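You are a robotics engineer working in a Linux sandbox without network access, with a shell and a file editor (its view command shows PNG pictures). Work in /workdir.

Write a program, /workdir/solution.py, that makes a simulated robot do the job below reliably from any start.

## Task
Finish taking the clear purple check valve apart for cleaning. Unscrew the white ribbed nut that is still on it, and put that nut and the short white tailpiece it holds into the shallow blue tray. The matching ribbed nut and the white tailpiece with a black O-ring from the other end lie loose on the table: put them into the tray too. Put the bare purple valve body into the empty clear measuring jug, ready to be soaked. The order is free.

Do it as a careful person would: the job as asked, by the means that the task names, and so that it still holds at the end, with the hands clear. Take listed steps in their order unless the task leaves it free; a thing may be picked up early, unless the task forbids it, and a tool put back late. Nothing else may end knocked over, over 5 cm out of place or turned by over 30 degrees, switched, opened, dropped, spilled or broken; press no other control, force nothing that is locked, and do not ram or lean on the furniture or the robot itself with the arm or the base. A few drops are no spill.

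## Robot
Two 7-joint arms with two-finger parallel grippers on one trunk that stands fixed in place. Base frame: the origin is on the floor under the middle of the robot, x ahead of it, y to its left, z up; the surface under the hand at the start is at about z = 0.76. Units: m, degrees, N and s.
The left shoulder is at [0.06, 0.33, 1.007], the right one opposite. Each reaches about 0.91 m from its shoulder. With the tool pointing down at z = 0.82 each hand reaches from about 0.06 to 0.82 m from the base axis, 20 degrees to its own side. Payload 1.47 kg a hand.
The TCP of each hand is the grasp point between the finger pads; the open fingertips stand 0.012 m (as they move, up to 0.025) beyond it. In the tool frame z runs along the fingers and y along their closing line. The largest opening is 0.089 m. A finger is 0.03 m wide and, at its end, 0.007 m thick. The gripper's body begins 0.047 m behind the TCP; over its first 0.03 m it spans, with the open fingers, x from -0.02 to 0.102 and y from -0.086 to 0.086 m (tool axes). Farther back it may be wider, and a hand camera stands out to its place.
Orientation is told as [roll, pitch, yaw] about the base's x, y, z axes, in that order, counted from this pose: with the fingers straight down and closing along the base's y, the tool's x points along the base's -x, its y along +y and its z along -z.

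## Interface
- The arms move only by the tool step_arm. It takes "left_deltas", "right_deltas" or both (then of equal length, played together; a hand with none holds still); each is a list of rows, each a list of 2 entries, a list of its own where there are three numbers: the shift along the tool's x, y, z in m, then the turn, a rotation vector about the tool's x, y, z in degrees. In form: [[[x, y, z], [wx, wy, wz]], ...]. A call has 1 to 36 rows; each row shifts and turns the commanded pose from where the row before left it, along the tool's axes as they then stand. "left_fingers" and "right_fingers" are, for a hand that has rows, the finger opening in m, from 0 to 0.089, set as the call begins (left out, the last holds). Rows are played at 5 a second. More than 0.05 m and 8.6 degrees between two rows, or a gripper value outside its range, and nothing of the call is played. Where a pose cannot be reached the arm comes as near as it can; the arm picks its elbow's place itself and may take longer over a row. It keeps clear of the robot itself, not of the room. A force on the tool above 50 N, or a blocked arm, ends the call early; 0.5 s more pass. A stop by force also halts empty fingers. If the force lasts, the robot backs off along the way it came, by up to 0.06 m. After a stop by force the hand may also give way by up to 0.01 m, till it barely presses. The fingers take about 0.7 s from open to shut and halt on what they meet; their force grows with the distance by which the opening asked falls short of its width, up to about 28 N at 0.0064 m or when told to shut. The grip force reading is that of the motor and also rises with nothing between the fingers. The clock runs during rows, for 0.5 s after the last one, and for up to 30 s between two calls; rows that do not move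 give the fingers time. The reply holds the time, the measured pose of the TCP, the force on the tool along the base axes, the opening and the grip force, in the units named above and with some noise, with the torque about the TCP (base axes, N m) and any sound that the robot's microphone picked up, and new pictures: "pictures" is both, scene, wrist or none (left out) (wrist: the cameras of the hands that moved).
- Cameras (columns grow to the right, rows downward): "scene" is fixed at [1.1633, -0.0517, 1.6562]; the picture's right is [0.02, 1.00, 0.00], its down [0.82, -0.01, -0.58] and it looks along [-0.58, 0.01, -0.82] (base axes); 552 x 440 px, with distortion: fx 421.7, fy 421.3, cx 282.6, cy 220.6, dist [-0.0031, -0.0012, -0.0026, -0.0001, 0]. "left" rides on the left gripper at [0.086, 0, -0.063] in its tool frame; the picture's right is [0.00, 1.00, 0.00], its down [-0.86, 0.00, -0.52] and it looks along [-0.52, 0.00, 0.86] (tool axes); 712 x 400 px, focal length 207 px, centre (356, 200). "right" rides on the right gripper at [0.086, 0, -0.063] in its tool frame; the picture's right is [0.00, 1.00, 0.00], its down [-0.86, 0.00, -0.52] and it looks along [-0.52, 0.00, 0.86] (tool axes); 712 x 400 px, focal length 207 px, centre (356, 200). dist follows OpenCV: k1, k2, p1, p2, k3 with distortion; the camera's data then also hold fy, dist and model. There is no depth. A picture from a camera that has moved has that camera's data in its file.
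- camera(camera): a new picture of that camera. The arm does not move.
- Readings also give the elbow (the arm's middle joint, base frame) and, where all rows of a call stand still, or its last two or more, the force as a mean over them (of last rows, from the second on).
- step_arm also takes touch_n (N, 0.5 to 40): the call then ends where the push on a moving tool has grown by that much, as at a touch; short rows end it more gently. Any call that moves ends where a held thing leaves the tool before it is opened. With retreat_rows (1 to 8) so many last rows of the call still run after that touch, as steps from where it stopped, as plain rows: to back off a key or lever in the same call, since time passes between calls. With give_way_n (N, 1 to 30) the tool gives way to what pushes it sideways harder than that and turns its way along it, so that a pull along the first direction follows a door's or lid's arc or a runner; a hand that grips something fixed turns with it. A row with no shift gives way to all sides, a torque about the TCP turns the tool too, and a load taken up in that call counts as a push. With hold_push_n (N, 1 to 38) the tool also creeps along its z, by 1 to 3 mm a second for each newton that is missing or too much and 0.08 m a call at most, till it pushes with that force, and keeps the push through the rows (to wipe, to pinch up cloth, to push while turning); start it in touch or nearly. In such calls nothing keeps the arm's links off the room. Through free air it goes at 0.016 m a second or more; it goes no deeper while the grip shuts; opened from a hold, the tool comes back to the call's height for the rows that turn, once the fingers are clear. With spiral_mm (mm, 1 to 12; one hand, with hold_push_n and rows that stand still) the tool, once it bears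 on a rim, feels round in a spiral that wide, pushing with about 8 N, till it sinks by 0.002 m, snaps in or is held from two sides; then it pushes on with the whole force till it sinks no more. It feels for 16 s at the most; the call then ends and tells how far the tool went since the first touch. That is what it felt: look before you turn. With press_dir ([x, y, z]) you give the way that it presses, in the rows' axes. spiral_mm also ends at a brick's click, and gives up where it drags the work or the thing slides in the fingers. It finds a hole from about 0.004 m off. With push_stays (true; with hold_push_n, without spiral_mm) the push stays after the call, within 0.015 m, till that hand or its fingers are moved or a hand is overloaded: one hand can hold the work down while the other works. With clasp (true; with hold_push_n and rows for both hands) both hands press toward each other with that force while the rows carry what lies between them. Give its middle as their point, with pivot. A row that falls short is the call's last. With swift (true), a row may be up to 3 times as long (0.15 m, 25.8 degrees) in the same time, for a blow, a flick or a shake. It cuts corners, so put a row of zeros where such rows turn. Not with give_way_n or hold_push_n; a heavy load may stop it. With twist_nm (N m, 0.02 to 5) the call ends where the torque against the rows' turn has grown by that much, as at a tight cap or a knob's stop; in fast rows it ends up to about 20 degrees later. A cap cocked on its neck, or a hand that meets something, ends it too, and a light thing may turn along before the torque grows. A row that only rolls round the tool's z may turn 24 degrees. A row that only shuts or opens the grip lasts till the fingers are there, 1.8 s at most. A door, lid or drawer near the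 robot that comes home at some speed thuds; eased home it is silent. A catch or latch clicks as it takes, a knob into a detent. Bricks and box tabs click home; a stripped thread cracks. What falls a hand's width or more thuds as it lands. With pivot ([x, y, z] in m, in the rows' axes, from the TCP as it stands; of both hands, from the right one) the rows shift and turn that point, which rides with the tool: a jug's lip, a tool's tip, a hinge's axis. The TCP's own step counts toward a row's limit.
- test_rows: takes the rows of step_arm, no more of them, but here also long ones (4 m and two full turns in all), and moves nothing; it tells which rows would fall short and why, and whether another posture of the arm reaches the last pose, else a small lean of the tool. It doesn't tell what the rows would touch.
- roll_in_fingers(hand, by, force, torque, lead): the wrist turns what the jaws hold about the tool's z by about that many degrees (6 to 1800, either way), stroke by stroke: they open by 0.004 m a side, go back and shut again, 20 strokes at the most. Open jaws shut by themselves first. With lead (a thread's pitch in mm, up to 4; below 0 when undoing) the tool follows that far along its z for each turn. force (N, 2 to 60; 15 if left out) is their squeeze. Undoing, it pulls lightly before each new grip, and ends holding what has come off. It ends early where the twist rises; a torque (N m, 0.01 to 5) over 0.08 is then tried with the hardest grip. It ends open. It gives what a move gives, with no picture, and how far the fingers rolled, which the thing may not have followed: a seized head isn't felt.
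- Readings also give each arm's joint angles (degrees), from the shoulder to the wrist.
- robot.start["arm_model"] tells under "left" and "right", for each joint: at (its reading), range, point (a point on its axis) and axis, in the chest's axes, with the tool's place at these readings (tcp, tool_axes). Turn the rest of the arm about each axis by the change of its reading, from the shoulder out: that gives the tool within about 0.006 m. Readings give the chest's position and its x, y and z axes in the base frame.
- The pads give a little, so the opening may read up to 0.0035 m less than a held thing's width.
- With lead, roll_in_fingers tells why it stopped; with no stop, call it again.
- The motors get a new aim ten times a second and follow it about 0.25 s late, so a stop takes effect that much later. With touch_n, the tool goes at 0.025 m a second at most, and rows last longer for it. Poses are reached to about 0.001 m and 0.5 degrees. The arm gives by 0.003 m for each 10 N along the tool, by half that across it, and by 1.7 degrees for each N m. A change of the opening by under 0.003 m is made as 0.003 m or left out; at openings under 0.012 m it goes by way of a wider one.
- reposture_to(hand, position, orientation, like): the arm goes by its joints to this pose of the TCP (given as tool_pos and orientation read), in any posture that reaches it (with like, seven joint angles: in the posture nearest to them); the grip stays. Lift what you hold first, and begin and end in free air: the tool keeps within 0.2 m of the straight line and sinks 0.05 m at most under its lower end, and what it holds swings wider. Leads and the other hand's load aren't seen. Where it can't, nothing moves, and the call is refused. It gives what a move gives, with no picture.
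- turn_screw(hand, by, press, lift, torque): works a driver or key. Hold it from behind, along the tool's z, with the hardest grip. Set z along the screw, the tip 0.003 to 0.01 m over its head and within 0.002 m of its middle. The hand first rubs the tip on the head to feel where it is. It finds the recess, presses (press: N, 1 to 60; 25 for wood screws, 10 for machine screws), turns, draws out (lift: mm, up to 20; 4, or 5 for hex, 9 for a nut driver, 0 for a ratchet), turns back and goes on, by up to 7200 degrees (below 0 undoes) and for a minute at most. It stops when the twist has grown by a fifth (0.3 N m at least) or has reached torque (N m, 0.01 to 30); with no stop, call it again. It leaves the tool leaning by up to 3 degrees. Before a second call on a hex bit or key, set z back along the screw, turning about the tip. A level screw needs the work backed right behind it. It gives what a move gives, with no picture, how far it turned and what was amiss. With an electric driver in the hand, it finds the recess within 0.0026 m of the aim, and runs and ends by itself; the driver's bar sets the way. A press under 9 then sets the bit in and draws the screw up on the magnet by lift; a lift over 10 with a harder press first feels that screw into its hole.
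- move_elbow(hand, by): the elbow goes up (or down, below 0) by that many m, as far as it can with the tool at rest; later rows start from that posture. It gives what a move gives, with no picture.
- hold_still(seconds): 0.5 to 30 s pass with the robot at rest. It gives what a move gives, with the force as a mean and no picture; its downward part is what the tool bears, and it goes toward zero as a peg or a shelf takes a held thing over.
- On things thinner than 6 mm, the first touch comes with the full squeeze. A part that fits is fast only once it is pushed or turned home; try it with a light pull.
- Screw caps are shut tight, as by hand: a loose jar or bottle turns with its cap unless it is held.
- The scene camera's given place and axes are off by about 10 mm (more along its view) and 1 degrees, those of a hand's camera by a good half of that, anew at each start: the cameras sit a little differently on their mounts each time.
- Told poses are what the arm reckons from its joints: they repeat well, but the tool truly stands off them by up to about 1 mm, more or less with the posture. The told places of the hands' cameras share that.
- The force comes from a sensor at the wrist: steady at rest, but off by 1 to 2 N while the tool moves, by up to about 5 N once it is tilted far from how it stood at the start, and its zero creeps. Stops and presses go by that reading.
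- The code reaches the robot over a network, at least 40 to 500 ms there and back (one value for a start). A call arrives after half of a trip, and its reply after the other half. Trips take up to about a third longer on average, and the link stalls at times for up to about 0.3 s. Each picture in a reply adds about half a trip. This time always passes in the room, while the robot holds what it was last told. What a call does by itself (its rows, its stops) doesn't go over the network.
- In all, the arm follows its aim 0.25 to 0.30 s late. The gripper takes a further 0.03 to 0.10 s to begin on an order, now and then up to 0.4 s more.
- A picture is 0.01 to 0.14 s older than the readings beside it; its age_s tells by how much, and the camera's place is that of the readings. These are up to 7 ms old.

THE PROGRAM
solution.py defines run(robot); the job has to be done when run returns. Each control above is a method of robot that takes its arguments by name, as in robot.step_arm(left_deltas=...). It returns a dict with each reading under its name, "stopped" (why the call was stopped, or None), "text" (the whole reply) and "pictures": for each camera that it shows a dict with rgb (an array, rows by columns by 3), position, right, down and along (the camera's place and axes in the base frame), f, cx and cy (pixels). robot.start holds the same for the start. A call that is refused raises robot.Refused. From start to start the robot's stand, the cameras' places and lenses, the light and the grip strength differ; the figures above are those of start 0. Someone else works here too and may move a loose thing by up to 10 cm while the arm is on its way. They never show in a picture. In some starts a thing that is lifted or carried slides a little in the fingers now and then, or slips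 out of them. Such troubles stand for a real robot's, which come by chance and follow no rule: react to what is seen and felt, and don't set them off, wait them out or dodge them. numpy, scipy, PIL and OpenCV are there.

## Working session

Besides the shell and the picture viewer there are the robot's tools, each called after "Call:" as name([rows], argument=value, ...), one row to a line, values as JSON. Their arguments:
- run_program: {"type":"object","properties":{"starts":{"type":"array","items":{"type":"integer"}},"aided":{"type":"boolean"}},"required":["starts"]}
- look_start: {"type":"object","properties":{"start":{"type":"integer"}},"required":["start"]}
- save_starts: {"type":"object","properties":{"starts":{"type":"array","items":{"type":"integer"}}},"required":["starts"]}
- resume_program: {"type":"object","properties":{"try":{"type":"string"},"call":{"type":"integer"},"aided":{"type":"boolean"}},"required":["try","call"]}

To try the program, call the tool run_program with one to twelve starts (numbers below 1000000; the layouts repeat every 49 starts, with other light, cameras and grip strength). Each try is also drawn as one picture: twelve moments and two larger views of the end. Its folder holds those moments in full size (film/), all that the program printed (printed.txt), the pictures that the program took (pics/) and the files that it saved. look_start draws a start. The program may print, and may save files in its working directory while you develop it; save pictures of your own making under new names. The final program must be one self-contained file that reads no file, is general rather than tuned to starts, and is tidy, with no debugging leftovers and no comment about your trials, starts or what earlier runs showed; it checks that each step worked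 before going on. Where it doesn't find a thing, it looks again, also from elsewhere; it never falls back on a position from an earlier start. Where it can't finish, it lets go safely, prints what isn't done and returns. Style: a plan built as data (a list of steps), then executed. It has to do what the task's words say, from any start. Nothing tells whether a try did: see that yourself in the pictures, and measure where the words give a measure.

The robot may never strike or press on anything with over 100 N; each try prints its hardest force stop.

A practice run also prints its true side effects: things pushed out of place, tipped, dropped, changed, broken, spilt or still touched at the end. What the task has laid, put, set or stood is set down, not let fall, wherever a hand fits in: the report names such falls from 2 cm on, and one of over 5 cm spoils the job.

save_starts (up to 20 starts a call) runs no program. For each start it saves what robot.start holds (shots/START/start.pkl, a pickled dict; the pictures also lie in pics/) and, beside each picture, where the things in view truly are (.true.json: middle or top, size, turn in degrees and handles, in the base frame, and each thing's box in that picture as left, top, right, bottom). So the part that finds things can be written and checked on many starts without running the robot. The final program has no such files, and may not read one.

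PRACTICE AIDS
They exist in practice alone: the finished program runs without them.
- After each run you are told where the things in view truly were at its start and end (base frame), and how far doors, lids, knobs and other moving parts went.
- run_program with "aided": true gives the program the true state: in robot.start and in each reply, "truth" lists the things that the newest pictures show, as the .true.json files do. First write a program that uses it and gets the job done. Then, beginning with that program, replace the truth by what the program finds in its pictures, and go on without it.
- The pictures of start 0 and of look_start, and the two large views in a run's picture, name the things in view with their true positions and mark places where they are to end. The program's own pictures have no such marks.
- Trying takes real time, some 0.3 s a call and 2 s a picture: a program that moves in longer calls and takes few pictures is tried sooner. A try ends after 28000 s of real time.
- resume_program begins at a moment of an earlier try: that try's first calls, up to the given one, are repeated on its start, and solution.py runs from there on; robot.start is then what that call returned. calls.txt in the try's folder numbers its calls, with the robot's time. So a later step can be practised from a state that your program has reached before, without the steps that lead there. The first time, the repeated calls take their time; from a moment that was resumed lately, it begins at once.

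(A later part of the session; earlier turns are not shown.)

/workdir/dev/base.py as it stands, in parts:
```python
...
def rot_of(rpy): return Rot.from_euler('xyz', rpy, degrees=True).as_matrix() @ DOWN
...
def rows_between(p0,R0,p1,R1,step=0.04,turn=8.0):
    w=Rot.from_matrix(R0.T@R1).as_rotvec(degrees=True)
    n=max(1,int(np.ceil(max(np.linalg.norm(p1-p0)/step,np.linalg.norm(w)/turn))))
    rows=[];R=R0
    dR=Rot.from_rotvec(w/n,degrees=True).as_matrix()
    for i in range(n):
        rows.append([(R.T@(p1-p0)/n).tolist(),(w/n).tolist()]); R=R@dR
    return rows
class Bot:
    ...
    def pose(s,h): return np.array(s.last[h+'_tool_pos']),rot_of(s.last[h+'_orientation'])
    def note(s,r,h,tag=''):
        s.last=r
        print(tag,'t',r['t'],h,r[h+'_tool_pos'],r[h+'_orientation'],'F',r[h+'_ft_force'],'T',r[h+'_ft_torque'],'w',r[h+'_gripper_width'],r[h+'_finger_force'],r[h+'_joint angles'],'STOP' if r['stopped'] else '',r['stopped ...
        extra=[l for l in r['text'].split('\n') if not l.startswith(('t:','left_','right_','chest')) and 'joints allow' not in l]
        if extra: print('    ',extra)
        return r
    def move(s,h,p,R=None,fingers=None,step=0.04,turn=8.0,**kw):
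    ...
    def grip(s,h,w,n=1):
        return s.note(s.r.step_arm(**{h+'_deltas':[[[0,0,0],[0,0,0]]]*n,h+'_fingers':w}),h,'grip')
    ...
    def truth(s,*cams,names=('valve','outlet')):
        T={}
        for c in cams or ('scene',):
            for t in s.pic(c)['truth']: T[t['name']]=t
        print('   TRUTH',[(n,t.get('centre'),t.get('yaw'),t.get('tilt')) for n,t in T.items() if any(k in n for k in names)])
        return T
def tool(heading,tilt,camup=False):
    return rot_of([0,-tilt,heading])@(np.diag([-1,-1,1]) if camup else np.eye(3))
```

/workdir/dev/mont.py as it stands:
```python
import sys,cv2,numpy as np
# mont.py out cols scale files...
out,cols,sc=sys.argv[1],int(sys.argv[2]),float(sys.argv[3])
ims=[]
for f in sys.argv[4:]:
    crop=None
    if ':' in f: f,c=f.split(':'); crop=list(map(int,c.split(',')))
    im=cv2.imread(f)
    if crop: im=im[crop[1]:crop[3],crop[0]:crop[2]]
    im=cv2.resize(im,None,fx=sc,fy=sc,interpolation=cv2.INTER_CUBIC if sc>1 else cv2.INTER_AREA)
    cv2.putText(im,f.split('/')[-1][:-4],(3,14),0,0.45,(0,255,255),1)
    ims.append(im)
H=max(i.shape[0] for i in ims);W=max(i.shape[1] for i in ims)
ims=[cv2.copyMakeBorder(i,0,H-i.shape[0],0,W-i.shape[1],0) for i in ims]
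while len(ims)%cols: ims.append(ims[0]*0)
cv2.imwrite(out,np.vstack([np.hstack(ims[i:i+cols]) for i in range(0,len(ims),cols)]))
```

```bash
cd /workdir/runs/004_start0; cut -c1-260 printed.txt | head -32; ls pics/*.png; cd pics;  python3 /workdir/dev/mont.py /workdir/pics/a.png 2 1.0 $(ls *.png | tail -3) ../film/11*
```

```text
move t 2.4 right [0.33, -0.35, 1.1] [0.0, 0.0, -0.1] F [0.0, 0.0, 0.2] T [-0.01, 0.0, 0.02] w 0.0888 0.2 [59.0, -55.2, -33.8, 126.9, -27.8, 101.7, -148.0]  
move t 5.6 left [0.6775, 0.0572, 0.891] [0.1, 0.0, 66.0] F [-0.2, -0.4, 0.0] T [0.05, -0.04, -0.01] w 0.0888 0.0 [33.4, 48.0, -17.0, 60.7, 13.1, 73.1, -96.1]  
move t 7.3 left [0.6776, 0.0573, 0.7954] [0.1, 0.0, 66.0] F [0.0, 0.1, 0.0] T [-0.02, 0.0, 0.0] w 0.0888 0.0 [32.9, 53.2, -14.8, 67.4, 13.6, 61.1, -96.7]  
grip t 9.1 left [0.6771, 0.0571, 0.7946] [0.1, 0.0, 66.0] F [0.0, 0.0, 0.0] T [0.0, -0.02, 0.0] w 0.0604 27.8 [33.0, 53.2, -14.8, 67.5, 13.5, 61.1, -96.7]  
   TRUTH [('clear check valve', [0.674, 0.049, 0.791], -24.0, 90), ('outlet tailpiece', [0.641, -0.023, 0.791], 156.0, 90), ('outlet union nut', [0.649, -0.007, 0.791], -24.0, 90)]
move t 10.8 left [0.677, 0.0584, 0.8714] [0.1, -0.1, 66.0] F [0.1, -0.3, -2.9] T [0.12, 0.0, 0.01] w 0.0604 27.5 [33.7, 48.5, -17.1, 63.2, 13.4, 70.3, -96.4]  
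 t 12.4 left [0.6773, 0.0581, 0.8709] [0.1, -0.1, 66.0] F [-0.2, 0.2, -2.3] T [0.03, -0.05, 0.0] w 0.0604 27.9 [33.7, 48.6, -17.1, 63.1, 13.4, 70.3, -96.4]  
move t 15.5 left [0.6, 0.1194, 0.8807] [-159.2, 89.6, -79.3] F [4.1, -2.3, 3.0] T [0.75, -0.11, -0.68] w 0.0604 27.8 [-11.8, 51.1, 10.0, 90.0, 73.4, 94.3, -140.3]  
   TRUTH [('clear check valve', [0.6, 0.116, 0.889], -10.0, 1), ('outlet tailpiece', [0.599, 0.116, 0.969], 170.0, 179), ('outlet union nut', [0.599, 0.116, 0.95], -10.0, 1)]
move t 17.1 left [0.5999, 0.1205, 0.8294] [-141.5, 89.8, -61.6] F [3.4, -2.0, 2.9] T [0.74, -0.11, -0.54] w 0.0604 27.7 [-11.4, 58.0, 9.8, 86.3, 72.1, 93.3, -143.4]  
move t 18.9 left [0.5992, 0.1202, 0.8151] [-141.7, 90.0, -61.9] F [3.5, -2.1, 3.1] T [0.75, -0.1, -0.58] w 0.0604 27.3 [-11.4, 60.0, 9.8, 85.2, 71.7, 92.9, -144.1] STOP stopped in row 6 (left hand): the force on the tool changed by as much as was asked; the co
     ["stopped in row 6 (left hand): the force on the tool changed by as much as was asked; the commanded pose now lies on the row's line, as far along as the tool got"]
   TRUTH [('clear check valve', [0.599, 0.116, 0.824], -10.0, 0), ('outlet tailpiece', [0.599, 0.117, 0.904], 170.0, 180), ('outlet union nut', [0.599, 0.116, 0.885], -10.0, 0)]
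move t 23.0 right [0.5205, -0.0305, 1.012] [0.2, 0.1, 70.1] F [0.0, -0.4, 0.2] T [0.05, -0.01, 0.0] w 0.0888 0.0 [168.2, -86.7, -53.7, 85.1, -89.3, 126.6, -175.4]  
     ['right hand out of reach, approached as far as the arm can: row 10 (row 10: joint 7 at its end (1 is at the shoulder); short by 0.015 m and 3.0 degrees)']
move t 23.9 right [0.5225, -0.0261, 1.0103] [0.2, 0.0, 69.9] F [-0.2, -0.3, 0.2] T [0.06, -0.03, 0.0] w 0.0888 0.0 [170.2, -88.5, -51.6, 84.4, -92.3, 128.3, -175.5]  
     ['right hand out of reach, approached as far as the arm can: row 1 (row 1: joint 7 at its end (1 is at the shoulder); short by 0.029 m and 2.0 degrees)']
   TRUTH [('clear check valve', [0.599, 0.116, 0.824], -10.0, 0), ('outlet tailpiece', [0.599, 0.116, 0.904], 170.0, 180), ('outlet union nut', [0.599, 0.116, 0.885], -10.0, 0)]
-100 right hand would fall short: row 12, 13, 14, 15, 16 (row 12: joint 1 at its end (1 is at the shoulder); short by 0.019 m and 0.0 degrees; another posture of the arm reaches the last pose)
-80 right hand would fall short: row 11, 12, 13, 14, 15 (row 11: joint 1 at its end (1 is at the shoulder); short by 0.019 m and 0.0 degrees; another posture of the arm reaches the last pose)
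-60 right hand would fall short: row 11, 12, 13, 14, 15 (row 11: joint 1 at its end (1 is at the shoulder); short by 0.019 m and 0.0 degrees; another posture of the arm reaches the last pose)
-40 right hand would fall short: row 10, 11, 12, 13, 14 (row 10: joint 1 at its end (1 is at the shoulder); short by 0.019 m and 0.0 degrees; another posture of the arm reaches the last pose)
-20 right hand would fall short: row 10, 11, 12, 13, 14 (row 10: joint 1 at its end (1 is at the shoulder); short by 0.019 m and 0.0 degrees; another posture of the arm reaches the last pose)
0 right hand would fall short: row 9, 10, 11, 12, 13 (row 9: joint 1 at its end (1 is at the shoulder); short by 0.019 m and 0.0 degrees; another posture of the arm reaches the last pose)
20 right hand would fall short: row 9, 10, 11, 12, 13 (row 9: joint 1 at its end (1 is at the shoulder); short by 0.019 m and 0.0 degrees; another posture of the arm reaches the last pose)
40 right hand would fall short: row 8, 9, 10, 11, 12 (row 8: joint 1 at its end (1 is at the shoulder); short by 0.019 m and 0.0 degrees; another posture of the arm reaches the last pose)
60 right hand would fall short: row 8, 9, 10, 11, 12 (row 8: joint 1 at its end (1 is at the shoulder); short by 0.019 m and 0.0 degrees; another posture of the arm reaches the last pose)
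80 right hand would fall short: row 1, 2, 3, 4, 5, 6, 7, 8, 9, 10, 11, 12 (row 1: joint 7 at its end (1 is at the shoulder); short by 0.0 m and 10.0 degrees; another posture of the arm reaches the last pose)
100 right hand would fall short: row 1, 2, 3, 4, 5, 6, 7, 8, 9, 10, 11, 12 (row 1: joint 7 at its end (1 is at the shoulder); short by 0.0 m and 31.0 degrees; another posture of the arm reaches the last pose)
120 right hand would fall short: row 1, 2, 3, 4, 5, 6, 7, 8, 9, 10, 11, 12, 13 (row 1: joint 7 at its end (1 is at the shoulder); short by 0.0 m and 25.0 degrees; another posture of the arm reaches the last pose)
140 right hand would fall short: row 1, 2, 3, 4, 5, 6, 7, 8, 9, 10, 11, 12, 13 (row 1: joint 7 at its end (1 is at the shoulder); short by 0.0 m and 35.0 degrees; another posture of the arm reaches the last pose)
160 right hand would fall short: row 1, 2, 3, 4, 5, 6, 7, 8, 9, 10, 11, 12, 13, 14 (row 1: joint 7 at its end (1 is at the shoulder); short by 0.0 m and 31.0 degrees; another posture of the arm reaches the last pose)
pics/000_left.png
pics/000_right.png
pics/000_scene.png
pics/006_left.png
pics/011_left.png
pics/012_scene.png
pics/015_left.png
pics/016_scene.png
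pics/019_right.png
pics/020_left.png
pics/021_scene.png
```

View /workdir/pics/a.png

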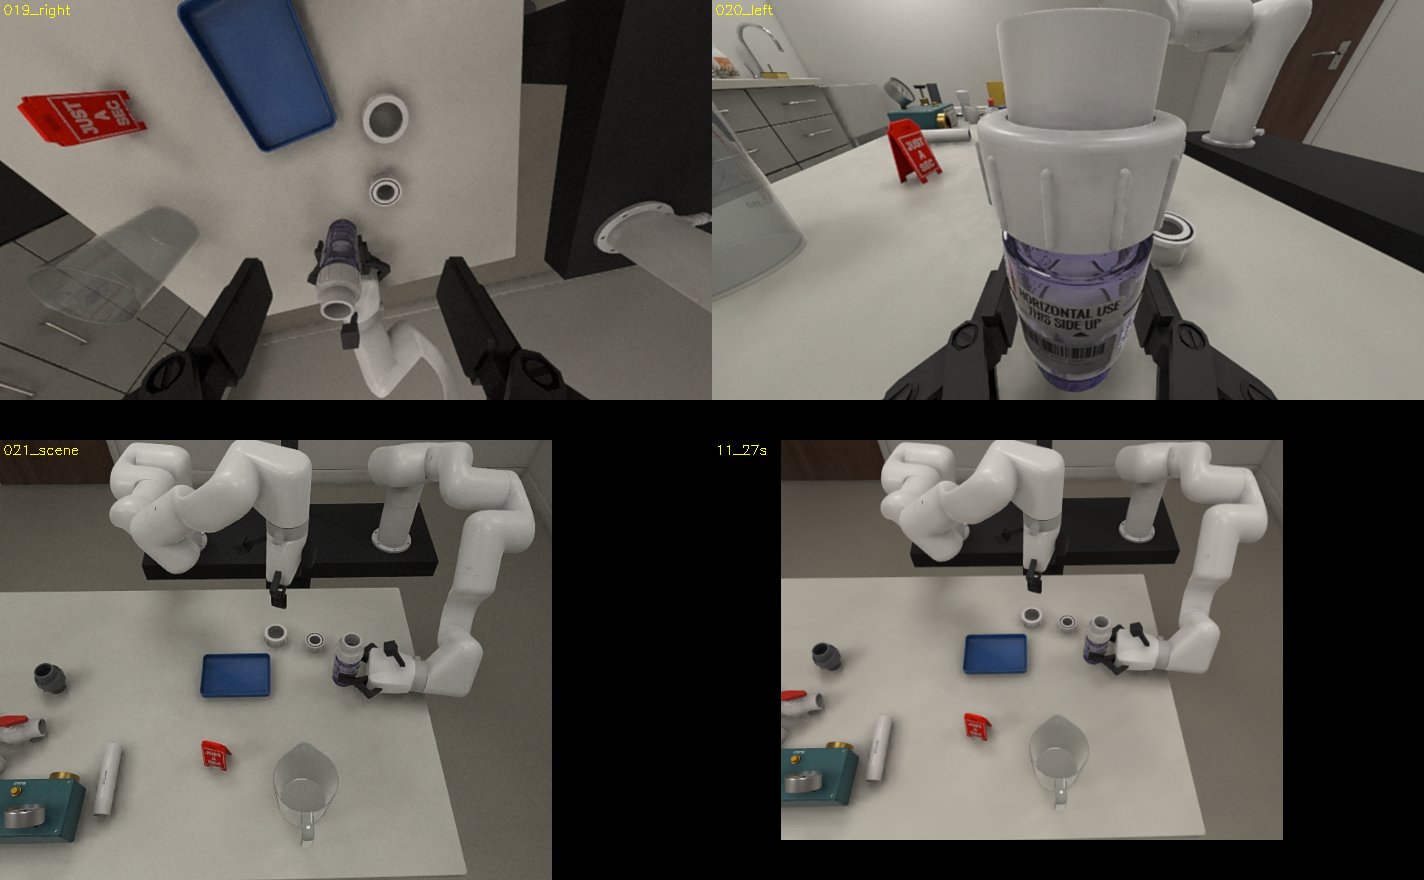

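```bash
cd /workdir/dev; cat > e2.py <<'EOF'
def run(robot):
    b=Bot(robot)
    v=np.array([0.674,0.05,0.791]); a=np.array([-np.sin(np.radians(24)),-np.cos(np.radians(24)),0])
    b.move('right',[0.35,-0.25,1.1],rot_of([0,0,-90]))
    g=v-a*0.008
    b.move('left',g+[0,0,0.1],rot_of([0,0,66]))
    b.move('left',g+[0,0,0.004],step=0.02)
    b.grip('left',0.0)
    b.move('left',g+[0,0,0.08],step=0.02)
    S=np.array([0.585,0.05,0.76])
    b.move('left',S+[0,0,0.14],tool(-90,90,True))
    b.move('left',S+[0,0,0.07],step=0.02)
    b.move('left',S+[0,0,0.045],step=0.004,touch_n=4)
    pl,Rl=b.pose('left')
    S2=pl+Rl[:,2]*0.004+[0,0,0.069]
    b.move('right',[0.45,-0.1,1.0],rot_of([0,0,-150]))
    b.move('right',S2+[0,0,0.09],rot_of([0,0,-180]))
    b.truth('right','left','scene')
    p,R=b.pose('right')
    for yaw in range(-300,21,20):
        R1=rot_of([0,0,yaw])
        rows=rows_between(p,R,p,R1,1,40)+rows_between(p,R1,S2+[0,0,0.005],R1,0.02,8)
        print(yaw,len(rows),robot.test_rows(right_deltas=rows)['text'][:200])
    b.move('right',S2+[0,0,0.09],rot_of([0,0,-270]))
    b.move('right',S2+[0,0,0.008],step=0.01,touch_n=5)
    b.truth('right','left','scene')
EOF
cat base.py e2.py > ../solution.py
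```

```text
(no output)
```

Call:
run_program(starts=[0], aided=true)

```text
start 0: the program ran to its end; ended at 33 s after 35 calls; force stops 0; side effects: valve is still touched; picture: runs/005_start0/film.png
truly, at the start (base frame, m): clear check valve middle [0.674, 0.05, 0.791], turned -24.0 degrees; outlet tailpiece middle [0.641, -0.023, 0.791], turned 156.0 degrees; blue parts tray middle [0.59, -0.15, 0.77], turned -90.0 degrees; inlet tailpiece middle [0.5, 0.05, 0.776], turned -90.0 degrees; parts tray top [0.59, -0.15, 0.764], turned -90.0 degrees; inlet union nut middle [0.47, -0.05, 0.774], turned -90.0 degrees; measuring jug middle [0.915, 0.0, 0.832], turned 0.0 degrees; inlet o-ring middle [0.5, 0.05, 0.791], turned -90.0 degrees
truly, at the end (base frame, m): clear check valve middle [0.585, 0.047, 0.824], turned 0.0 degrees; outlet tailpiece middle [0.585, 0.047, 0.904], turned -180.0 degrees; blue parts tray middle [0.59, -0.15, 0.77], turned -90.0 degrees; inlet tailpiece middle [0.5, 0.05, 0.776], turned -90.0 degrees; parts tray top [0.59, -0.15, 0.764], turned -90.0 degrees; inlet union nut middle [0.47, -0.05, 0.774], turned -90.0 degrees; measuring jug middle [0.915, 0.0, 0.832], turned 0.0 degrees; outlet union nut middle [0.585, 0.047, 0.885], turned 0.0 degrees; inlet o-ring middle [0.5, 0.05, 0.791], turned -90.0 degrees; red desk sign middle [0.796, -0.179, 0.807], turned -106.0 degrees; desk sign back leaf middle [0.815, -0.185, 0.807], turned to 0.0 degrees (shut -20.0, open 0.0)
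truly, parts that move: desk sign back leaf turns from -20 (shut) to 0 (open) degrees: 0 at the start, 0 to 0 on the way, 0 at the end
.1, -14.9, 67.8, 13.5, 60.8, -96.6]  
move t 11.0 left [0.677, 0.0575, 0.8701] [0.0, 0.1, 66.0] F [0.1, -0.1, -2.8] T [0.08, -0.01, 0.01] w 0.0604 27.9 [34.1, 48.5, -17.7, 63.4, 14.1, 70.0, -96.7]  
move t 14.0 left [0.5851, 0.05, 0.9008] [140.2, 90.0, -129.6] F [3.9, -1.6, 2.2] T [0.67, 0.02, -0.6] w 0.0604 27.7 [-5.3, 39.5, 11.1, 106.6, 89.0, 82.3, -145.7]  
move t 15.5 left [0.5854, 0.0495, 0.83] [-126.3, 90.0, -36.2] F [4.1, -1.9, 2.8] T [0.74, 0.02, -0.62] w 0.0604 27.8 [-4.8, 49.8, 10.7, 101.8, 87.9, 81.9, -151.3]  
move t 17.4 left [0.5847, 0.0502, 0.8149] [86.0, 90.0, 176.0] F [4.1, -1.5, 2.8] T [0.72, 0.03, -0.63] w 0.0604 28.2 [-4.8, 52.0, 10.5, 100.7, 87.7, 81.8, -152.2] STOP stopped in row 6 (left hand): the force on the tool changed by as much as was asked; the commanded pose now lies on the row's line, as far along as the tool got
     ["stopped in row 6 (left hand): the force on the tool changed by as much as was asked; the commanded pose now lies on the row's line, as far along as the tool got"]
move t 19.6 right [0.4504, -0.0995, 1.0] [0.3, 0.0, -150.2] F [0.2, -0.2, 0.5] T [0.04, 0.02, 0.01] w 0.0888 0.2 [37.1, -4.3, -6.2, 116.2, -0.8, 68.0, 1.4]  
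move t 22.1 right [0.5847, 0.0458, 0.975] [0.0, -0.3, -179.8] F [0.0, -0.5, -0.5] T [0.07, 0.0, 0.0] w 0.0888 0.1 [38.9, 37.5, -5.6, 63.0, 3.7, 79.9, 33.6]  
   TRUTH [('clear check valve', [0.585, 0.047, 0.824], 0.0, 0), ('outlet tailpiece', [0.585, 0.047, 0.904], 180.0, 180), ('outlet union nut', [0.585, 0.047, 0.885], 0.0, 0)]
-300 9 every row is in reach
-280 8 every row is in reach
-260 8 every row is in reach
-240 7 every row is in reach
-220 7 every row is in reach
-200 6 every row is in reach
-180 6 every row is in reach
-160 6 every row is in reach
-140 6 every row is in reach
-120 7 every row is in reach
-100 7 every row is in reach
-80 8 every row is in reach
-60 8 every row is in reach
-40 9 every row is in reach
-20 9 every row is in reach
0 10 every row is in reach
20 10 every row is in reach
move t 28.7 right [0.5836, 0.0465, 0.9727] [-0.3, -0.4, 89.9] F [0.1, -0.2, 0.6] T [0.02, 0.01, 0.01] w 0.0888 0.0 [49.2, 38.0, -22.0, 65.0, 13.8, 79.0, 119.1]  
move t 32.6 right [0.5848, 0.0453, 0.8914] [-0.2, -0.3, 89.9] F [0.0, -0.2, 0.2] T [0.03, 0.01, 0.0] w 0.0888 0.1 [49.8, 40.1, -21.0, 75.0, 14.7, 67.2, 117.8]  
   TRUTH [('clear check valve', [0.585, 0.047, 0.824], 0.0, 0), ('outlet tailpiece', [0.585, 0.048, 0.904], 180.0, 180), ('outlet union nut', [0.585, 0.047, 0.885], 0.0, 0)]
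```

```bash
cd /workdir/runs/005_start0; cut -c1-220 printed.txt | tail -n +9; tail -5 calls.txt; cd pics;  python3 /workdir/dev/mont.py /workdir/pics/a.png 3 0.9 $(ls *.png | tail -6)
```

```text
     ["stopped in row 6 (left hand): the force on the tool changed by as much as was asked; the commanded pose now lies on the row's line, as far along as the tool got"]
move t 19.6 right [0.4504, -0.0995, 1.0] [0.3, 0.0, -150.2] F [0.2, -0.2, 0.5] T [0.04, 0.02, 0.01] w 0.0888 0.2 [37.1, -4.3, -6.2, 116.2, -0.8, 68.0, 1.4]  
move t 22.1 right [0.5847, 0.0458, 0.975] [0.0, -0.3, -179.8] F [0.0, -0.5, -0.5] T [0.07, 0.0, 0.0] w 0.0888 0.1 [38.9, 37.5, -5.6, 63.0, 3.7, 79.9, 33.6]  
   TRUTH [('clear check valve', [0.585, 0.047, 0.824], 0.0, 0), ('outlet tailpiece', [0.585, 0.047, 0.904], 180.0, 180), ('outlet union nut', [0.585, 0.047, 0.885], 0.0, 0)]
-300 9 every row is in reach
-280 8 every row is in reach
-260 8 every row is in reach
-240 7 every row is in reach
-220 7 every row is in reach
-200 6 every row is in reach
-180 6 every row is in reach
-160 6 every row is in reach
-140 6 every row is in reach
-120 7 every row is in reach
-100 7 every row is in reach
-80 8 every row is in reach
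-60 8 every row is in reach
-40 9 every row is in reach
-20 9 every row is in reach
0 10 every row is in reach
20 10 every row is in reach
move t 28.7 right [0.5836, 0.0465, 0.9727] [-0.3, -0.4, 89.9] F [0.1, -0.2, 0.6] T [0.02, 0.01, 0.01] w 0.0888 0.0 [49.2, 38.0, -22.0, 65.0, 13.8, 79.0, 119.1]  
move t 32.6 right [0.5848, 0.0453, 0.8914] [-0.2, -0.3, 89.9] F [0.0, -0.2, 0.2] T [0.03, 0.01, 0.0] w 0.0888 0.1 [49.8, 40.1, -21.0, 75.0, 14.7, 67.2, 117.8]  
   TRUTH [('clear check valve', [0.585, 0.047, 0.824], 0.0, 0), ('outlet tailpiece', [0.585, 0.048, 0.904], 180.0, 180), ('outlet union nut', [0.585, 0.047, 0.885], 0.0, 0)]
31 28.7 s step_arm
32 32.6 s step_arm
33 32.7 s camera
34 32.9 s camera
35 33.1 s camera
```

View /workdir/pics/a.png

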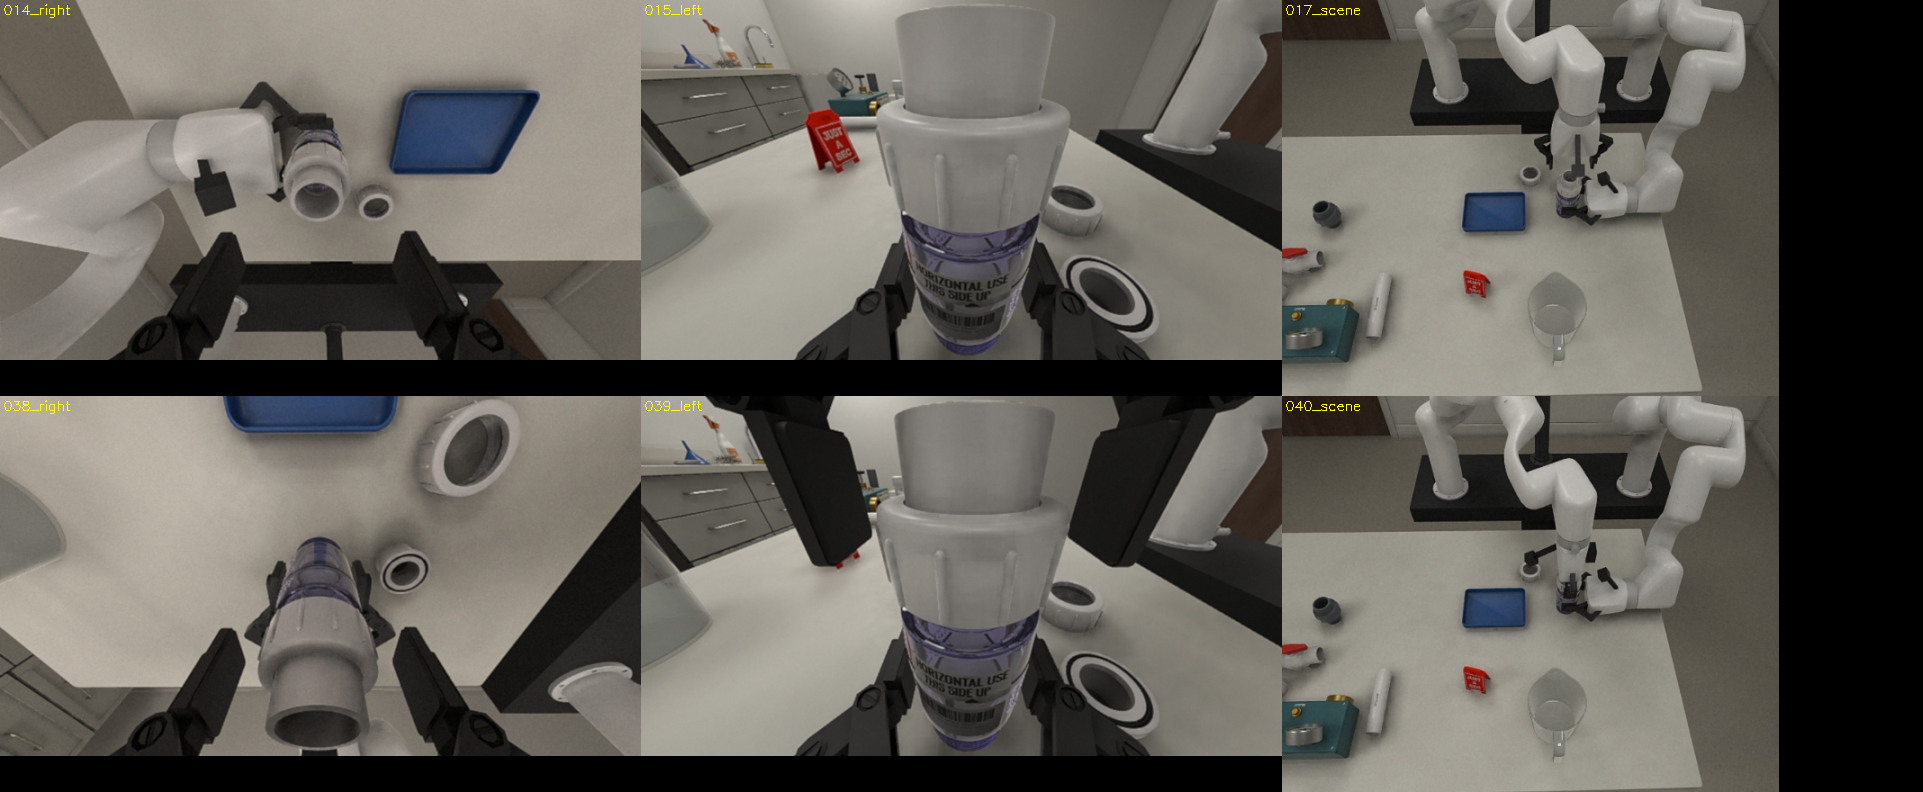

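```bash
cd /workdir/dev; cat > e3.py <<'EOF'
def run(robot):
    b=Bot(robot); b.last=robot.hold_still(seconds=0.5)
    def roll(deg,dz=0,per=12,**kw):
        n=int(np.ceil(abs(deg)/per))
        r=robot.step_arm(right_deltas=[[[0,0,dz/n],[0,0,deg/n]]]*n,**kw); b.note(r,'right','roll'); print('       left',r['left_ft_force'],r['left_ft_torque'],r['left_gripper_width'])
    b.move('right',[0.585,0.047,0.886],rot_of([0,0,90]),fingers=0.075)
    for i in range(3): roll(-90,touch_n=5)
    roll(270,per=24); roll(30)
    b.grip('right',0)
    for i in range(6): roll(-5,per=2.5)
    b.truth('left')
    for i in range(3): roll(-90); b.truth('left')
    for k in range(2):
        b.grip('right',0.075); roll(300,per=24); b.grip('right',0)
        for i in range(3): roll(-100); b.truth('left')
EOF
cat base.py e3.py > ../solution.py
```

```text
(no output)
```

Call:
resume_program(try="005_start0", call=32, aided=true)

```text
start 0: the program ran to its end; ended at 91 s after 39 calls; force stops 0; side effects: valve is still touched; outlet nut is still touched; picture: runs/006_start0/film.png
truly, at the start (base frame, m): clear check valve middle [0.674, 0.05, 0.791], turned -24.0 degrees; outlet tailpiece middle [0.641, -0.023, 0.791], turned 156.0 degrees; blue parts tray middle [0.59, -0.15, 0.77], turned -90.0 degrees; inlet tailpiece middle [0.5, 0.05, 0.776], turned -90.0 degrees; parts tray top [0.59, -0.15, 0.764], turned -90.0 degrees; inlet union nut middle [0.47, -0.05, 0.774], turned -90.0 degrees; measuring jug middle [0.915, 0.0, 0.832], turned 0.0 degrees; inlet o-ring middle [0.5, 0.05, 0.791], turned -90.0 degrees
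truly, at the end (base frame, m): clear check valve middle [0.585, 0.048, 0.824], turned 5.0 degrees; outlet tailpiece middle [0.585, 0.048, 0.903], turned 125.0 degrees; blue parts tray middle [0.59, -0.15, 0.77], turned -90.0 degrees; inlet tailpiece middle [0.5, 0.05, 0.776], turned -90.0 degrees; parts tray top [0.59, -0.15, 0.764], turned -90.0 degrees; inlet union nut middle [0.47, -0.05, 0.774], turned -90.0 degrees; measuring jug middle [0.915, 0.0, 0.832], turned 0.0 degrees; outlet union nut middle [0.585, 0.048, 0.892], turned -179.0 degrees; inlet o-ring middle [0.5, 0.05, 0.791], turned -90.0 degrees; red desk sign middle [0.796, -0.179, 0.807], turned -106.0 degrees; desk sign back leaf middle [0.815, -0.185, 0.807], turned to 0.0 degrees (shut -20.0, open 0.0)
truly, parts that move: desk sign back leaf turns from -20 (shut) to 0 (open) degrees: 0 at the start, 0 to 0 on the way, 0 at the end
ight [0.5853, 0.0479, 0.8879] [0.1, 0.1, -99.8] F [1.9, 1.3, 2.7] T [-0.03, 0.08, 0.03] w 0.0612 27.6 [28.8, 39.5, 10.2, 74.6, -7.0, 66.3, -40.7]  
       left [2.4, -2.3, 1.2] [0.88, -0.25, -0.66] 0.0604
   TRUTH [('clear check valve', [0.585, 0.047, 0.824], 1.0, 0), ('outlet tailpiece', [0.585, 0.048, 0.903], 121.0, 180), ('outlet union nut', [0.585, 0.047, 0.889], 141.0, 0)]
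roll t 75.8 right [0.5851, 0.0477, 0.8887] [0.2, -0.2, 0.2] F [-0.8, 0.9, 5.2] T [-0.2, -0.07, -0.01] w 0.0612 27.7 [18.2, 41.7, 26.1, 74.3, -18.4, 67.8, -134.8]  
       left [3.1, -1.5, 3.8] [1.65, 0.09, -0.42] 0.0604
   TRUTH [('clear check valve', [0.585, 0.048, 0.824], 1.0, 0), ('outlet tailpiece', [0.586, 0.048, 0.903], 121.0, 180), ('outlet union nut', [0.586, 0.047, 0.89], -119.0, 0)]
grip t 77.5 right [0.5848, 0.0476, 0.8887] [0.2, -0.1, 0.0] F [0.0, -0.3, 0.6] T [0.04, 0.0, 0.02] w 0.0748 0.0 [18.3, 41.6, 26.1, 74.4, -18.3, 67.9, -134.6]  
roll t 81.0 right [0.5847, 0.0476, 0.8855] [0.0, -0.1, 59.7] F [-0.5, -0.1, 0.7] T [0.01, -0.06, 0.01] w 0.0748 0.0 [54.0, 42.2, -27.4, 74.3, 19.6, 68.0, 145.7]  
       left [4.2, -2.2, 5.1] [0.96, -0.02, -0.63] 0.0604
grip t 82.6 right [0.585, 0.0473, 0.8864] [-0.1, -0.1, 59.7] F [0.8, 0.2, 0.5] T [0.01, -0.05, 0.04] w 0.0612 27.4 [54.0, 42.2, -27.4, 74.3, 19.5, 68.0, 145.7]  
roll t 85.2 right [0.5855, 0.0477, 0.8872] [0.1, 0.0, 160.2] F [-1.5, 0.2, 3.3] T [0.0, -0.25, -0.06] w 0.0612 28.1 [41.6, 39.7, -8.7, 74.2, 6.0, 66.6, 52.4]  
       left [5.9, -1.8, 0.7] [0.71, 0.44, -0.55] 0.0604
   TRUTH [('clear check valve', [0.585, 0.048, 0.824], 2.0, 0), ('outlet tailpiece', [0.586, 0.048, 0.903], 122.0, 180), ('outlet union nut', [0.586, 0.048, 0.891], -19.0, 0)]
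roll t 87.8 right [0.5852, 0.0478, 0.8876] [0.0, 0.1, -99.9] F [0.3, 0.2, 4.1] T [0.39, 0.17, 0.09] w 0.0612 28.4 [29.0, 39.6, 9.9, 74.4, -6.8, 66.5, -40.7]  
       left [4.0, -1.1, 8.0] [0.04, -0.25, -0.79] 0.0604
   TRUTH [('clear check valve', [0.585, 0.048, 0.824], 3.0, 0), ('outlet tailpiece', [0.585, 0.048, 0.903], 123.0, 180), ('outlet union nut', [0.585, 0.048, 0.891], 81.0, 0)]
roll t 90.5 right [0.5852, 0.0478, 0.8884] [0.1, -0.1, 0.3] F [-1.8, -1.7, 6.4] T [-0.07, -0.08, -0.04] w 0.0612 27.8 [17.1, 42.4, 28.1, 73.9, -20.0, 68.4, -134.0]  
       left [5.6, -0.9, 1.1] [0.38, 0.2, -0.56] 0.0604
   TRUTH [('clear check valve', [0.585, 0.048, 0.824], 5.0, 0), ('outlet tailpiece', [0.585, 0.048, 0.903], 125.0, 180), ('outlet union nut', [0.585, 0.048, 0.892], -179.0, 0)]
```

```bash
cd /workdir/runs/006*; cut -c1-170 printed.txt
```

```text
move t 34.8 right [0.5856, 0.0475, 0.886] [0.2, 0.1, 89.9] F [0.3, -0.2, 0.8] T [0.04, 0.02, 0.0] w 0.0748 0.0 [49.6, 41.3, -20.9, 73.7, 14.7, 67.8, 118.1]  
roll t 37.2 right [0.5849, 0.0475, 0.8854] [0.1, 0.0, 180.0] F [-0.1, -0.5, 0.3] T [0.07, -0.02, 0.02] w 0.0748 0.0 [38.6, 39.4, -4.1, 74.7, 2.8, 66.1, 34.3]  
       left [4.0, -1.5, 2.7] [0.67, 0.05, -0.61] 0.0604
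roll t 39.5 right [0.585, 0.0475, 0.8856] [0.0, -0.1, -90.0] F [-0.1, -0.2, 0.3] T [0.02, 0.0, 0.0] w 0.0748 0.0 [28.8, 39.7, 10.2, 74.6, -7.1, 66.4, -50.5]  
       left [3.6, -2.0, 4.3] [0.8, 0.04, -0.57] 0.0604
roll t 41.7 right [0.585, 0.0477, 0.8859] [0.0, -0.1, 0.1] F [-0.3, 0.0, 0.3] T [-0.01, -0.03, -0.01] w 0.0748 0.0 [17.9, 42.0, 26.7, 74.3, -19.0, 67.8, -134.3]  
       left [4.4, -1.5, 2.6] [0.7, 0.03, -0.66] 0.0604
roll t 44.8 right [0.5845, 0.0479, 0.8857] [-0.1, 0.2, 89.8] F [-0.2, 0.1, 0.2] T [-0.02, -0.03, 0.02] w 0.0748 0.0 [50.6, 41.2, -21.9, 74.3, 15.2, 67.4, 118.0]  
       left [3.1, -1.7, 3.9] [0.81, 0.1, -0.53] 0.0604
roll t 46.0 right [0.5848, 0.0464, 0.8854] [0.0, -0.1, 59.9] F [-0.1, -0.2, 0.3] T [0.04, 0.0, 0.01] w 0.0748 0.1 [53.5, 42.0, -26.7, 74.5, 19.1, 67.8, 145.7]  
       left [4.2, -1.7, 2.7] [0.72, 0.03, -0.62] 0.0604
grip t 48.0 right [0.585, 0.0468, 0.8858] [0.1, -0.1, 60.1] F [0.7, 1.6, 0.4] T [-0.37, -0.05, -0.06] w 0.0612 27.5 [53.4, 42.1, -26.7, 74.3, 19.1, 67.9, 145.5]  
roll t 49.1 right [0.5856, 0.0467, 0.8854] [0.1, -0.2, 63.2] F [0.4, 0.9, 0.3] T [0.05, 0.01, -1.0] w 0.0612 27.8 [53.0, 41.9, -26.0, 74.3, 18.7, 67.8, 142.5]  
       left [4.5, -2.4, 3.5] [0.8, 0.03, 0.32] 0.0604
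roll t 50.2 right [0.5851, 0.0467, 0.8854] [0.1, 0.0, 68.3] F [0.4, -0.1, 0.2] T [0.11, -0.03, -0.94] w 0.0612 28.2 [52.5, 41.8, -25.1, 74.2, 17.8, 67.8, 138.0]  
       left [3.2, -2.1, 3.5] [0.71, 0.04, 0.35] 0.0604
roll t 51.2 right [0.5854, 0.0468, 0.8854] [0.1, 0.0, 73.6] F [0.0, 0.6, 0.4] T [-0.1, 0.02, -0.76] w 0.0612 28.2 [51.8, 41.7, -24.1, 74.1, 17.2, 67.8, 133.0]  
       left [3.1, -1.9, 3.7] [0.92, 0.09, 0.25] 0.0604
roll t 52.3 right [0.5849, 0.0472, 0.8856] [0.1, 0.3, 79.3] F [-0.6, 0.6, 0.6] T [-0.05, 0.01, -0.42] w 0.0612 27.5 [51.1, 41.6, -23.1, 73.8, 16.2, 68.0, 127.8]  
       left [4.7, -2.3, 2.3] [0.81, 0.02, -0.22] 0.0604
roll t 53.4 right [0.5848, 0.0471, 0.8858] [0.1, 0.3, 84.8] F [0.4, 0.0, 0.2] T [0.04, -0.13, -0.21] w 0.0612 27.6 [50.6, 41.4, -22.1, 73.9, 15.4, 67.9, 122.8]  
       left [2.8, -1.2, 4.3] [0.8, 0.03, -0.32] 0.0604
roll t 54.4 right [0.5849, 0.0471, 0.8857] [0.1, 0.3, 89.9] F [0.5, 0.8, 0.3] T [-0.09, 0.02, -0.05] w 0.0612 27.9 [49.9, 41.2, -21.2, 73.9, 14.7, 67.7, 118.0]  
       left [2.8, -1.5, 4.7] [0.96, -0.03, -0.5] 0.0604
   TRUTH [('clear check valve', [0.585, 0.047, 0.824], 0.0, 0), ('outlet tailpiece', [0.585, 0.048, 0.904], -150.0, 180), ('outlet union nut', [0.585, 0.048, 0.885], 30.0
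roll t 56.9 right [0.5855, 0.0473, 0.8862] [0.2, 0.0, 180.0] F [2.4, 1.0, 0.5] T [-0.05, -0.01, -0.04] w 0.0612 27.6 [38.8, 39.5, -4.4, 74.3, 2.9, 66.5, 34.2]  
       left [1.7, -1.9, 4.6] [1.06, -0.19, -0.6] 0.0604
   TRUTH [('clear check valve', [0.585, 0.047, 0.824], 0.0, 0), ('outlet tailpiece', [0.585, 0.047, 0.904], -60.0, 180), ('outlet union nut', [0.585, 0.047, 0.886], 120.0
roll t 59.3 right [0.5847, 0.0477, 0.887] [0.2, 0.0, -89.7] F [2.3, 1.5, 0.9] T [0.24, 0.03, 0.02] w 0.0612 27.6 [27.4, 39.6, 12.3, 74.8, -8.7, 66.3, -49.8]  
       left [2.6, -2.7, 2.7] [0.54, -0.18, -0.71] 0.0604
   TRUTH [('clear check valve', [0.585, 0.047, 0.824], 0.0, 0), ('outlet tailpiece', [0.585, 0.047, 0.905], 30.0, 180), ('outlet union nut', [0.585, 0.047, 0.887], -150.0
roll t 61.9 right [0.5844, 0.0479, 0.8877] [0.1, -0.1, 0.3] F [0.6, 1.8, 2.6] T [-0.08, 0.0, 0.04] w 0.0612 27.5 [18.1, 41.7, 26.4, 74.4, -18.6, 67.9, -134.7]  
       left [4.1, -1.1, 3.2] [1.2, -0.14, -0.72] 0.0604
   TRUTH [('clear check valve', [0.585, 0.047, 0.824], 0.0, 0), ('outlet tailpiece', [0.585, 0.047, 0.906], 120.0, 180), ('outlet union nut', [0.585, 0.047, 0.887], -60.0
grip t 63.2 right [0.5849, 0.0468, 0.8858] [0.0, 0.1, -0.1] F [-0.4, -0.1, 0.4] T [0.03, -0.06, 0.01] w 0.0752 0.0 [18.1, 42.0, 26.3, 74.2, -18.5, 68.1, -134.5]  
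roll t 66.5 right [0.5842, 0.048, 0.886] [0.0, 0.3, 59.8] F [-0.1, 0.0, 0.2] T [0.0, -0.01, 0.02] w 0.0748 0.0 [53.9, 42.4, -27.2, 73.8, 19.3, 68.5, 146.0]  
       left [4.2, -1.5, 4.2] [0.9, 0.05, -0.62] 0.0604
grip t 68.1 right [0.585, 0.0474, 0.8865] [0.1, 0.3, 59.8] F [-1.6, -1.0, 1.9] T [0.05, 0.04, -0.03] w 0.0612 27.7 [53.7, 42.5, -27.1, 73.6, 19.2, 68.7, 145.8]  
roll t 70.5 right [0.5852, 0.0472, 0.8871] [0.1, 0.2, 160.2] F [-0.5, 0.0, 4.0] T [-0.1, -0.11, -0.05] w 0.0612 27.6 [41.6, 39.4, -8.5, 74.6, 5.7, 66.3, 52.5]  
       left [4.6, -2.1, -1.3] [0.81, 0.12, -0.58] 0.0604
   TRUTH [('clear check valve', [0.585, 0.047, 0.824], 1.0, 0), ('outlet tailpiece', [0.585, 0.047, 0.903], 120.0, 180), ('outlet union nut', [0.585, 0.047, 0.888], 41.0,
roll t 73.2 right [0.5853, 0.0479, 0.8879] [0.1, 0.1, -99.8] F [1.9, 1.3, 2.7] T [-0.03, 0.08, 0.03] w 0.0612 27.6 [28.8, 39.5, 10.2, 74.6, -7.0, 66.3, -40.7]  
       left [2.4, -2.3, 1.2] [0.88, -0.25, -0.66] 0.0604
   TRUTH [('clear check valve', [0.585, 0.047, 0.824], 1.0, 0), ('outlet tailpiece', [0.585, 0.048, 0.903], 121.0, 180), ('outlet union nut', [0.585, 0.047, 0.889], 141.0
roll t 75.8 right [0.5851, 0.0477, 0.8887] [0.2, -0.2, 0.2] F [-0.8, 0.9, 5.2] T [-0.2, -0.07, -0.01] w 0.0612 27.7 [18.2, 41.7, 26.1, 74.3, -18.4, 67.8, -134.8]  
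       left [3.1, -1.5, 3.8] [1.65, 0.09, -0.42] 0.0604
   TRUTH [('clear check valve', [0.585, 0.048, 0.824], 1.0, 0), ('outlet tailpiece', [0.586, 0.048, 0.903], 121.0, 180), ('outlet union nut', [0.586, 0.047, 0.89], -119.0
grip t 77.5 right [0.5848, 0.0476, 0.8887] [0.2, -0.1, 0.0] F [0.0, -0.3, 0.6] T [0.04, 0.0, 0.02] w 0.0748 0.0 [18.3, 41.6, 26.1, 74.4, -18.3, 67.9, -134.6]  
roll t 81.0 right [0.5847, 0.0476, 0.8855] [0.0, -0.1, 59.7] F [-0.5, -0.1, 0.7] T [0.01, -0.06, 0.01] w 0.0748 0.0 [54.0, 42.2, -27.4, 74.3, 19.6, 68.0, 145.7]  
       left [4.2, -2.2, 5.1] [0.96, -0.02, -0.63] 0.0604
grip t 82.6 right [0.585, 0.0473, 0.8864] [-0.1, -0.1, 59.7] F [0.8, 0.2, 0.5] T [0.01, -0.05, 0.04] w 0.0612 27.4 [54.0, 42.2, -27.4, 74.3, 19.5, 68.0, 145.7]  
roll t 85.2 right [0.5855, 0.0477, 0.8872] [0.1, 0.0, 160.2] F [-1.5, 0.2, 3.3] T [0.0, -0.25, -0.06] w 0.0612 28.1 [41.6, 39.7, -8.7, 74.2, 6.0, 66.6, 52.4]  
       left [5.9, -1.8, 0.7] [0.71, 0.44, -0.55] 0.0604
   TRUTH [('clear check valve', [0.585, 0.048, 0.824], 2.0, 0), ('outlet tailpiece', [0.586, 0.048, 0.903], 122.0, 180), ('outlet union nut', [0.586, 0.048, 0.891], -19.0
roll t 87.8 right [0.5852, 0.0478, 0.8876] [0.0, 0.1, -99.9] F [0.3, 0.2, 4.1] T [0.39, 0.17, 0.09] w 0.0612 28.4 [29.0, 39.6, 9.9, 74.4, -6.8, 66.5, -40.7]  
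       left [4.0, -1.1, 8.0] [0.04, -0.25, -0.79] 0.0604
   TRUTH [('clear check valve', [0.585, 0.048, 0.824], 3.0, 0), ('outlet tailpiece', [0.585, 0.048, 0.903], 123.0, 180), ('outlet union nut', [0.585, 0.048, 0.891], 81.0,
roll t 90.5 right [0.5852, 0.0478, 0.8884] [0.1, -0.1, 0.3] F [-1.8, -1.7, 6.4] T [-0.07, -0.08, -0.04] w 0.0612 27.8 [17.1, 42.4, 28.1, 73.9, -20.0, 68.4, -134.0]  
       left [5.6, -0.9, 1.1] [0.38, 0.2, -0.56] 0.0604
   TRUTH [('clear check valve', [0.585, 0.048, 0.824], 5.0, 0), ('outlet tailpiece', [0.585, 0.048, 0.903], 125.0, 180), ('outlet union nut', [0.585, 0.048, 0.892], -179.
```

```bash
cd /workdir/dev; sed -i "s/r\[h+'_joint angles'\],'STOP' if r\['stopped'\] else '',r\['stopped'\] or ''/[int(x) for x in r[h+'_joint angles']],'STOP' if r['stopped'] else ''/" base.py; cat > e3.py <<'EOF'
def run(robot):
    b=Bot(robot); b.last=robot.hold_still(seconds=0.5)
    def roll(deg,dz=0,per=12,**kw):
        n=int(np.ceil(abs(deg)/per))
        r=robot.step_arm(right_deltas=[[[0,0,dz/n],[0,0,deg/n]]]*n,**kw); b.last=r
    for k in range(4):
        b.last=robot.step_arm(right_deltas=[[[0,0,0],[0,0,0]]],right_fingers=0.075); roll(300,per=24); b.last=robot.step_arm(right_deltas=[[[0,0,0],[0,0,0]]],right_fingers=0)
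        roll(-300,-0.0025,per=20); b.note(b.last,'right'); b.truth('left',names=('outlet',))
        p,R=b.pose('right')
        r=b.move('right',p+[0,0,0.015],step=0.002,touch_n=6)
        if not r['stopped']: break
        b.move('right',p)
    b.move('right',p+[0,0,0.06],step=0.01); b.truth('left','right','scene')
EOF
cat base.py e3.py > ../solution.py
```

```text
(no output)
```

Call:
resume_program(try="006_start0", call=71, aided=true)

```text
start 0: the program ran to its end; ended at 120 s after 18 calls; force stops 0; side effects: valve is still touched; outlet nut is still touched; picture: runs/007_start0/film.png
truly, at the start (base frame, m): clear check valve middle [0.674, 0.05, 0.791], turned -24.0 degrees; outlet tailpiece middle [0.641, -0.023, 0.791], turned 156.0 degrees; blue parts tray middle [0.59, -0.15, 0.77], turned -90.0 degrees; inlet tailpiece middle [0.5, 0.05, 0.776], turned -90.0 degrees; parts tray top [0.59, -0.15, 0.764], turned -90.0 degrees; inlet union nut middle [0.47, -0.05, 0.774], turned -90.0 degrees; measuring jug middle [0.915, 0.0, 0.832], turned 0.0 degrees; inlet o-ring middle [0.5, 0.05, 0.791], turned -90.0 degrees
truly, at the end (base frame, m): clear check valve middle [0.585, 0.047, 0.824], turned 5.0 degrees; outlet tailpiece middle [0.585, 0.047, 0.904], turned 125.0 degrees; blue parts tray middle [0.59, -0.15, 0.77], turned -90.0 degrees; inlet tailpiece middle [0.5, 0.05, 0.776], turned -90.0 degrees; parts tray top [0.59, -0.15, 0.764], turned -90.0 degrees; inlet union nut middle [0.47, -0.05, 0.774], turned -90.0 degrees; measuring jug middle [0.915, 0.0, 0.832], turned 0.0 degrees; outlet union nut middle [0.585, 0.048, 0.957], turned 60.0 degrees; inlet o-ring middle [0.5, 0.05, 0.791], turned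 -90.0 degrees; red desk sign middle [0.796, -0.179, 0.807], turned -106.0 degrees; desk sign back leaf middle [0.815, -0.185, 0.807], turned to 0.0 degrees (shut -20.0, open 0.0)
truly, parts that move: desk sign back leaf turns from -20 (shut) to 0 (open) degrees: 0 at the start, 0 to 0 on the way, 0 at the end
 t 102.6 right [0.5846, 0.0476, 0.8886] [0.1, -0.2, 0.0] F [-0.5, 2.3, 1.1] T [-0.21, -0.05, -0.05] w 0.0612 27.9 [18, 41, 25, 74, -18, 67, -134] 
   TRUTH [('outlet tailpiece', [0.585, 0.047, 0.903], 124.0, 180), ('outlet union nut', [0.585, 0.047, 0.895], 121.0, 0)]
move t 104.2 right [0.5847, 0.0473, 0.889] [-0.1, -0.1, -0.2] F [-1.0, 0.1, -1.3] T [0.42, 0.05, 0.06] w 0.0612 27.9 [18, 41, 25, 74, -18, 68, -134] STOP
     ["stopped in row 4 (right hand): the force on the tool changed by as much as was asked; the commanded pose now lies on the row's line, as far along as the tool got"]
move t 105.1 right [0.5847, 0.0474, 0.889] [-0.1, -0.1, -0.2] F [-0.6, 1.1, -0.7] T [0.11, -0.01, 0.05] w 0.0612 27.6 [18, 41, 25, 74, -18, 68, -134] 
 t 115.1 right [0.585, 0.0478, 0.8917] [0.0, 0.0, -0.1] F [0.5, -0.4, 0.2] T [0.01, 0.02, 0.01] w 0.0612 27.5 [18, 41, 25, 73, -18, 68, -134] 
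   TRUTH [('outlet tailpiece', [0.585, 0.047, 0.904], 125.0, 180), ('outlet union nut', [0.585, 0.047, 0.897], 61.0, 0)]
move t 117.6 right [0.585, 0.0474, 0.9077] [0.0, -0.1, -0.3] F [-0.3, 0.0, 0.2] T [0.01, -0.06, 0.0] w 0.0612 27.4 [18, 40, 26, 72, -17, 70, -134] 
move t 119.3 right [0.585, 0.0482, 0.9517] [0.0, 0.0, -0.3] F [-0.2, 0.1, -0.3] T [-0.02, -0.05, 0.0] w 0.0612 28.1 [19, 39, 26, 66, -17, 77, -135] 
   TRUTH [('clear check valve', [0.585, 0.047, 0.824], 5.0, 0), ('outlet tailpiece', [0.585, 0.047, 0.904], 125.0, 180), ('outlet union nut', [0.585, 0.048, 0.957], 60.0, 0)]
```

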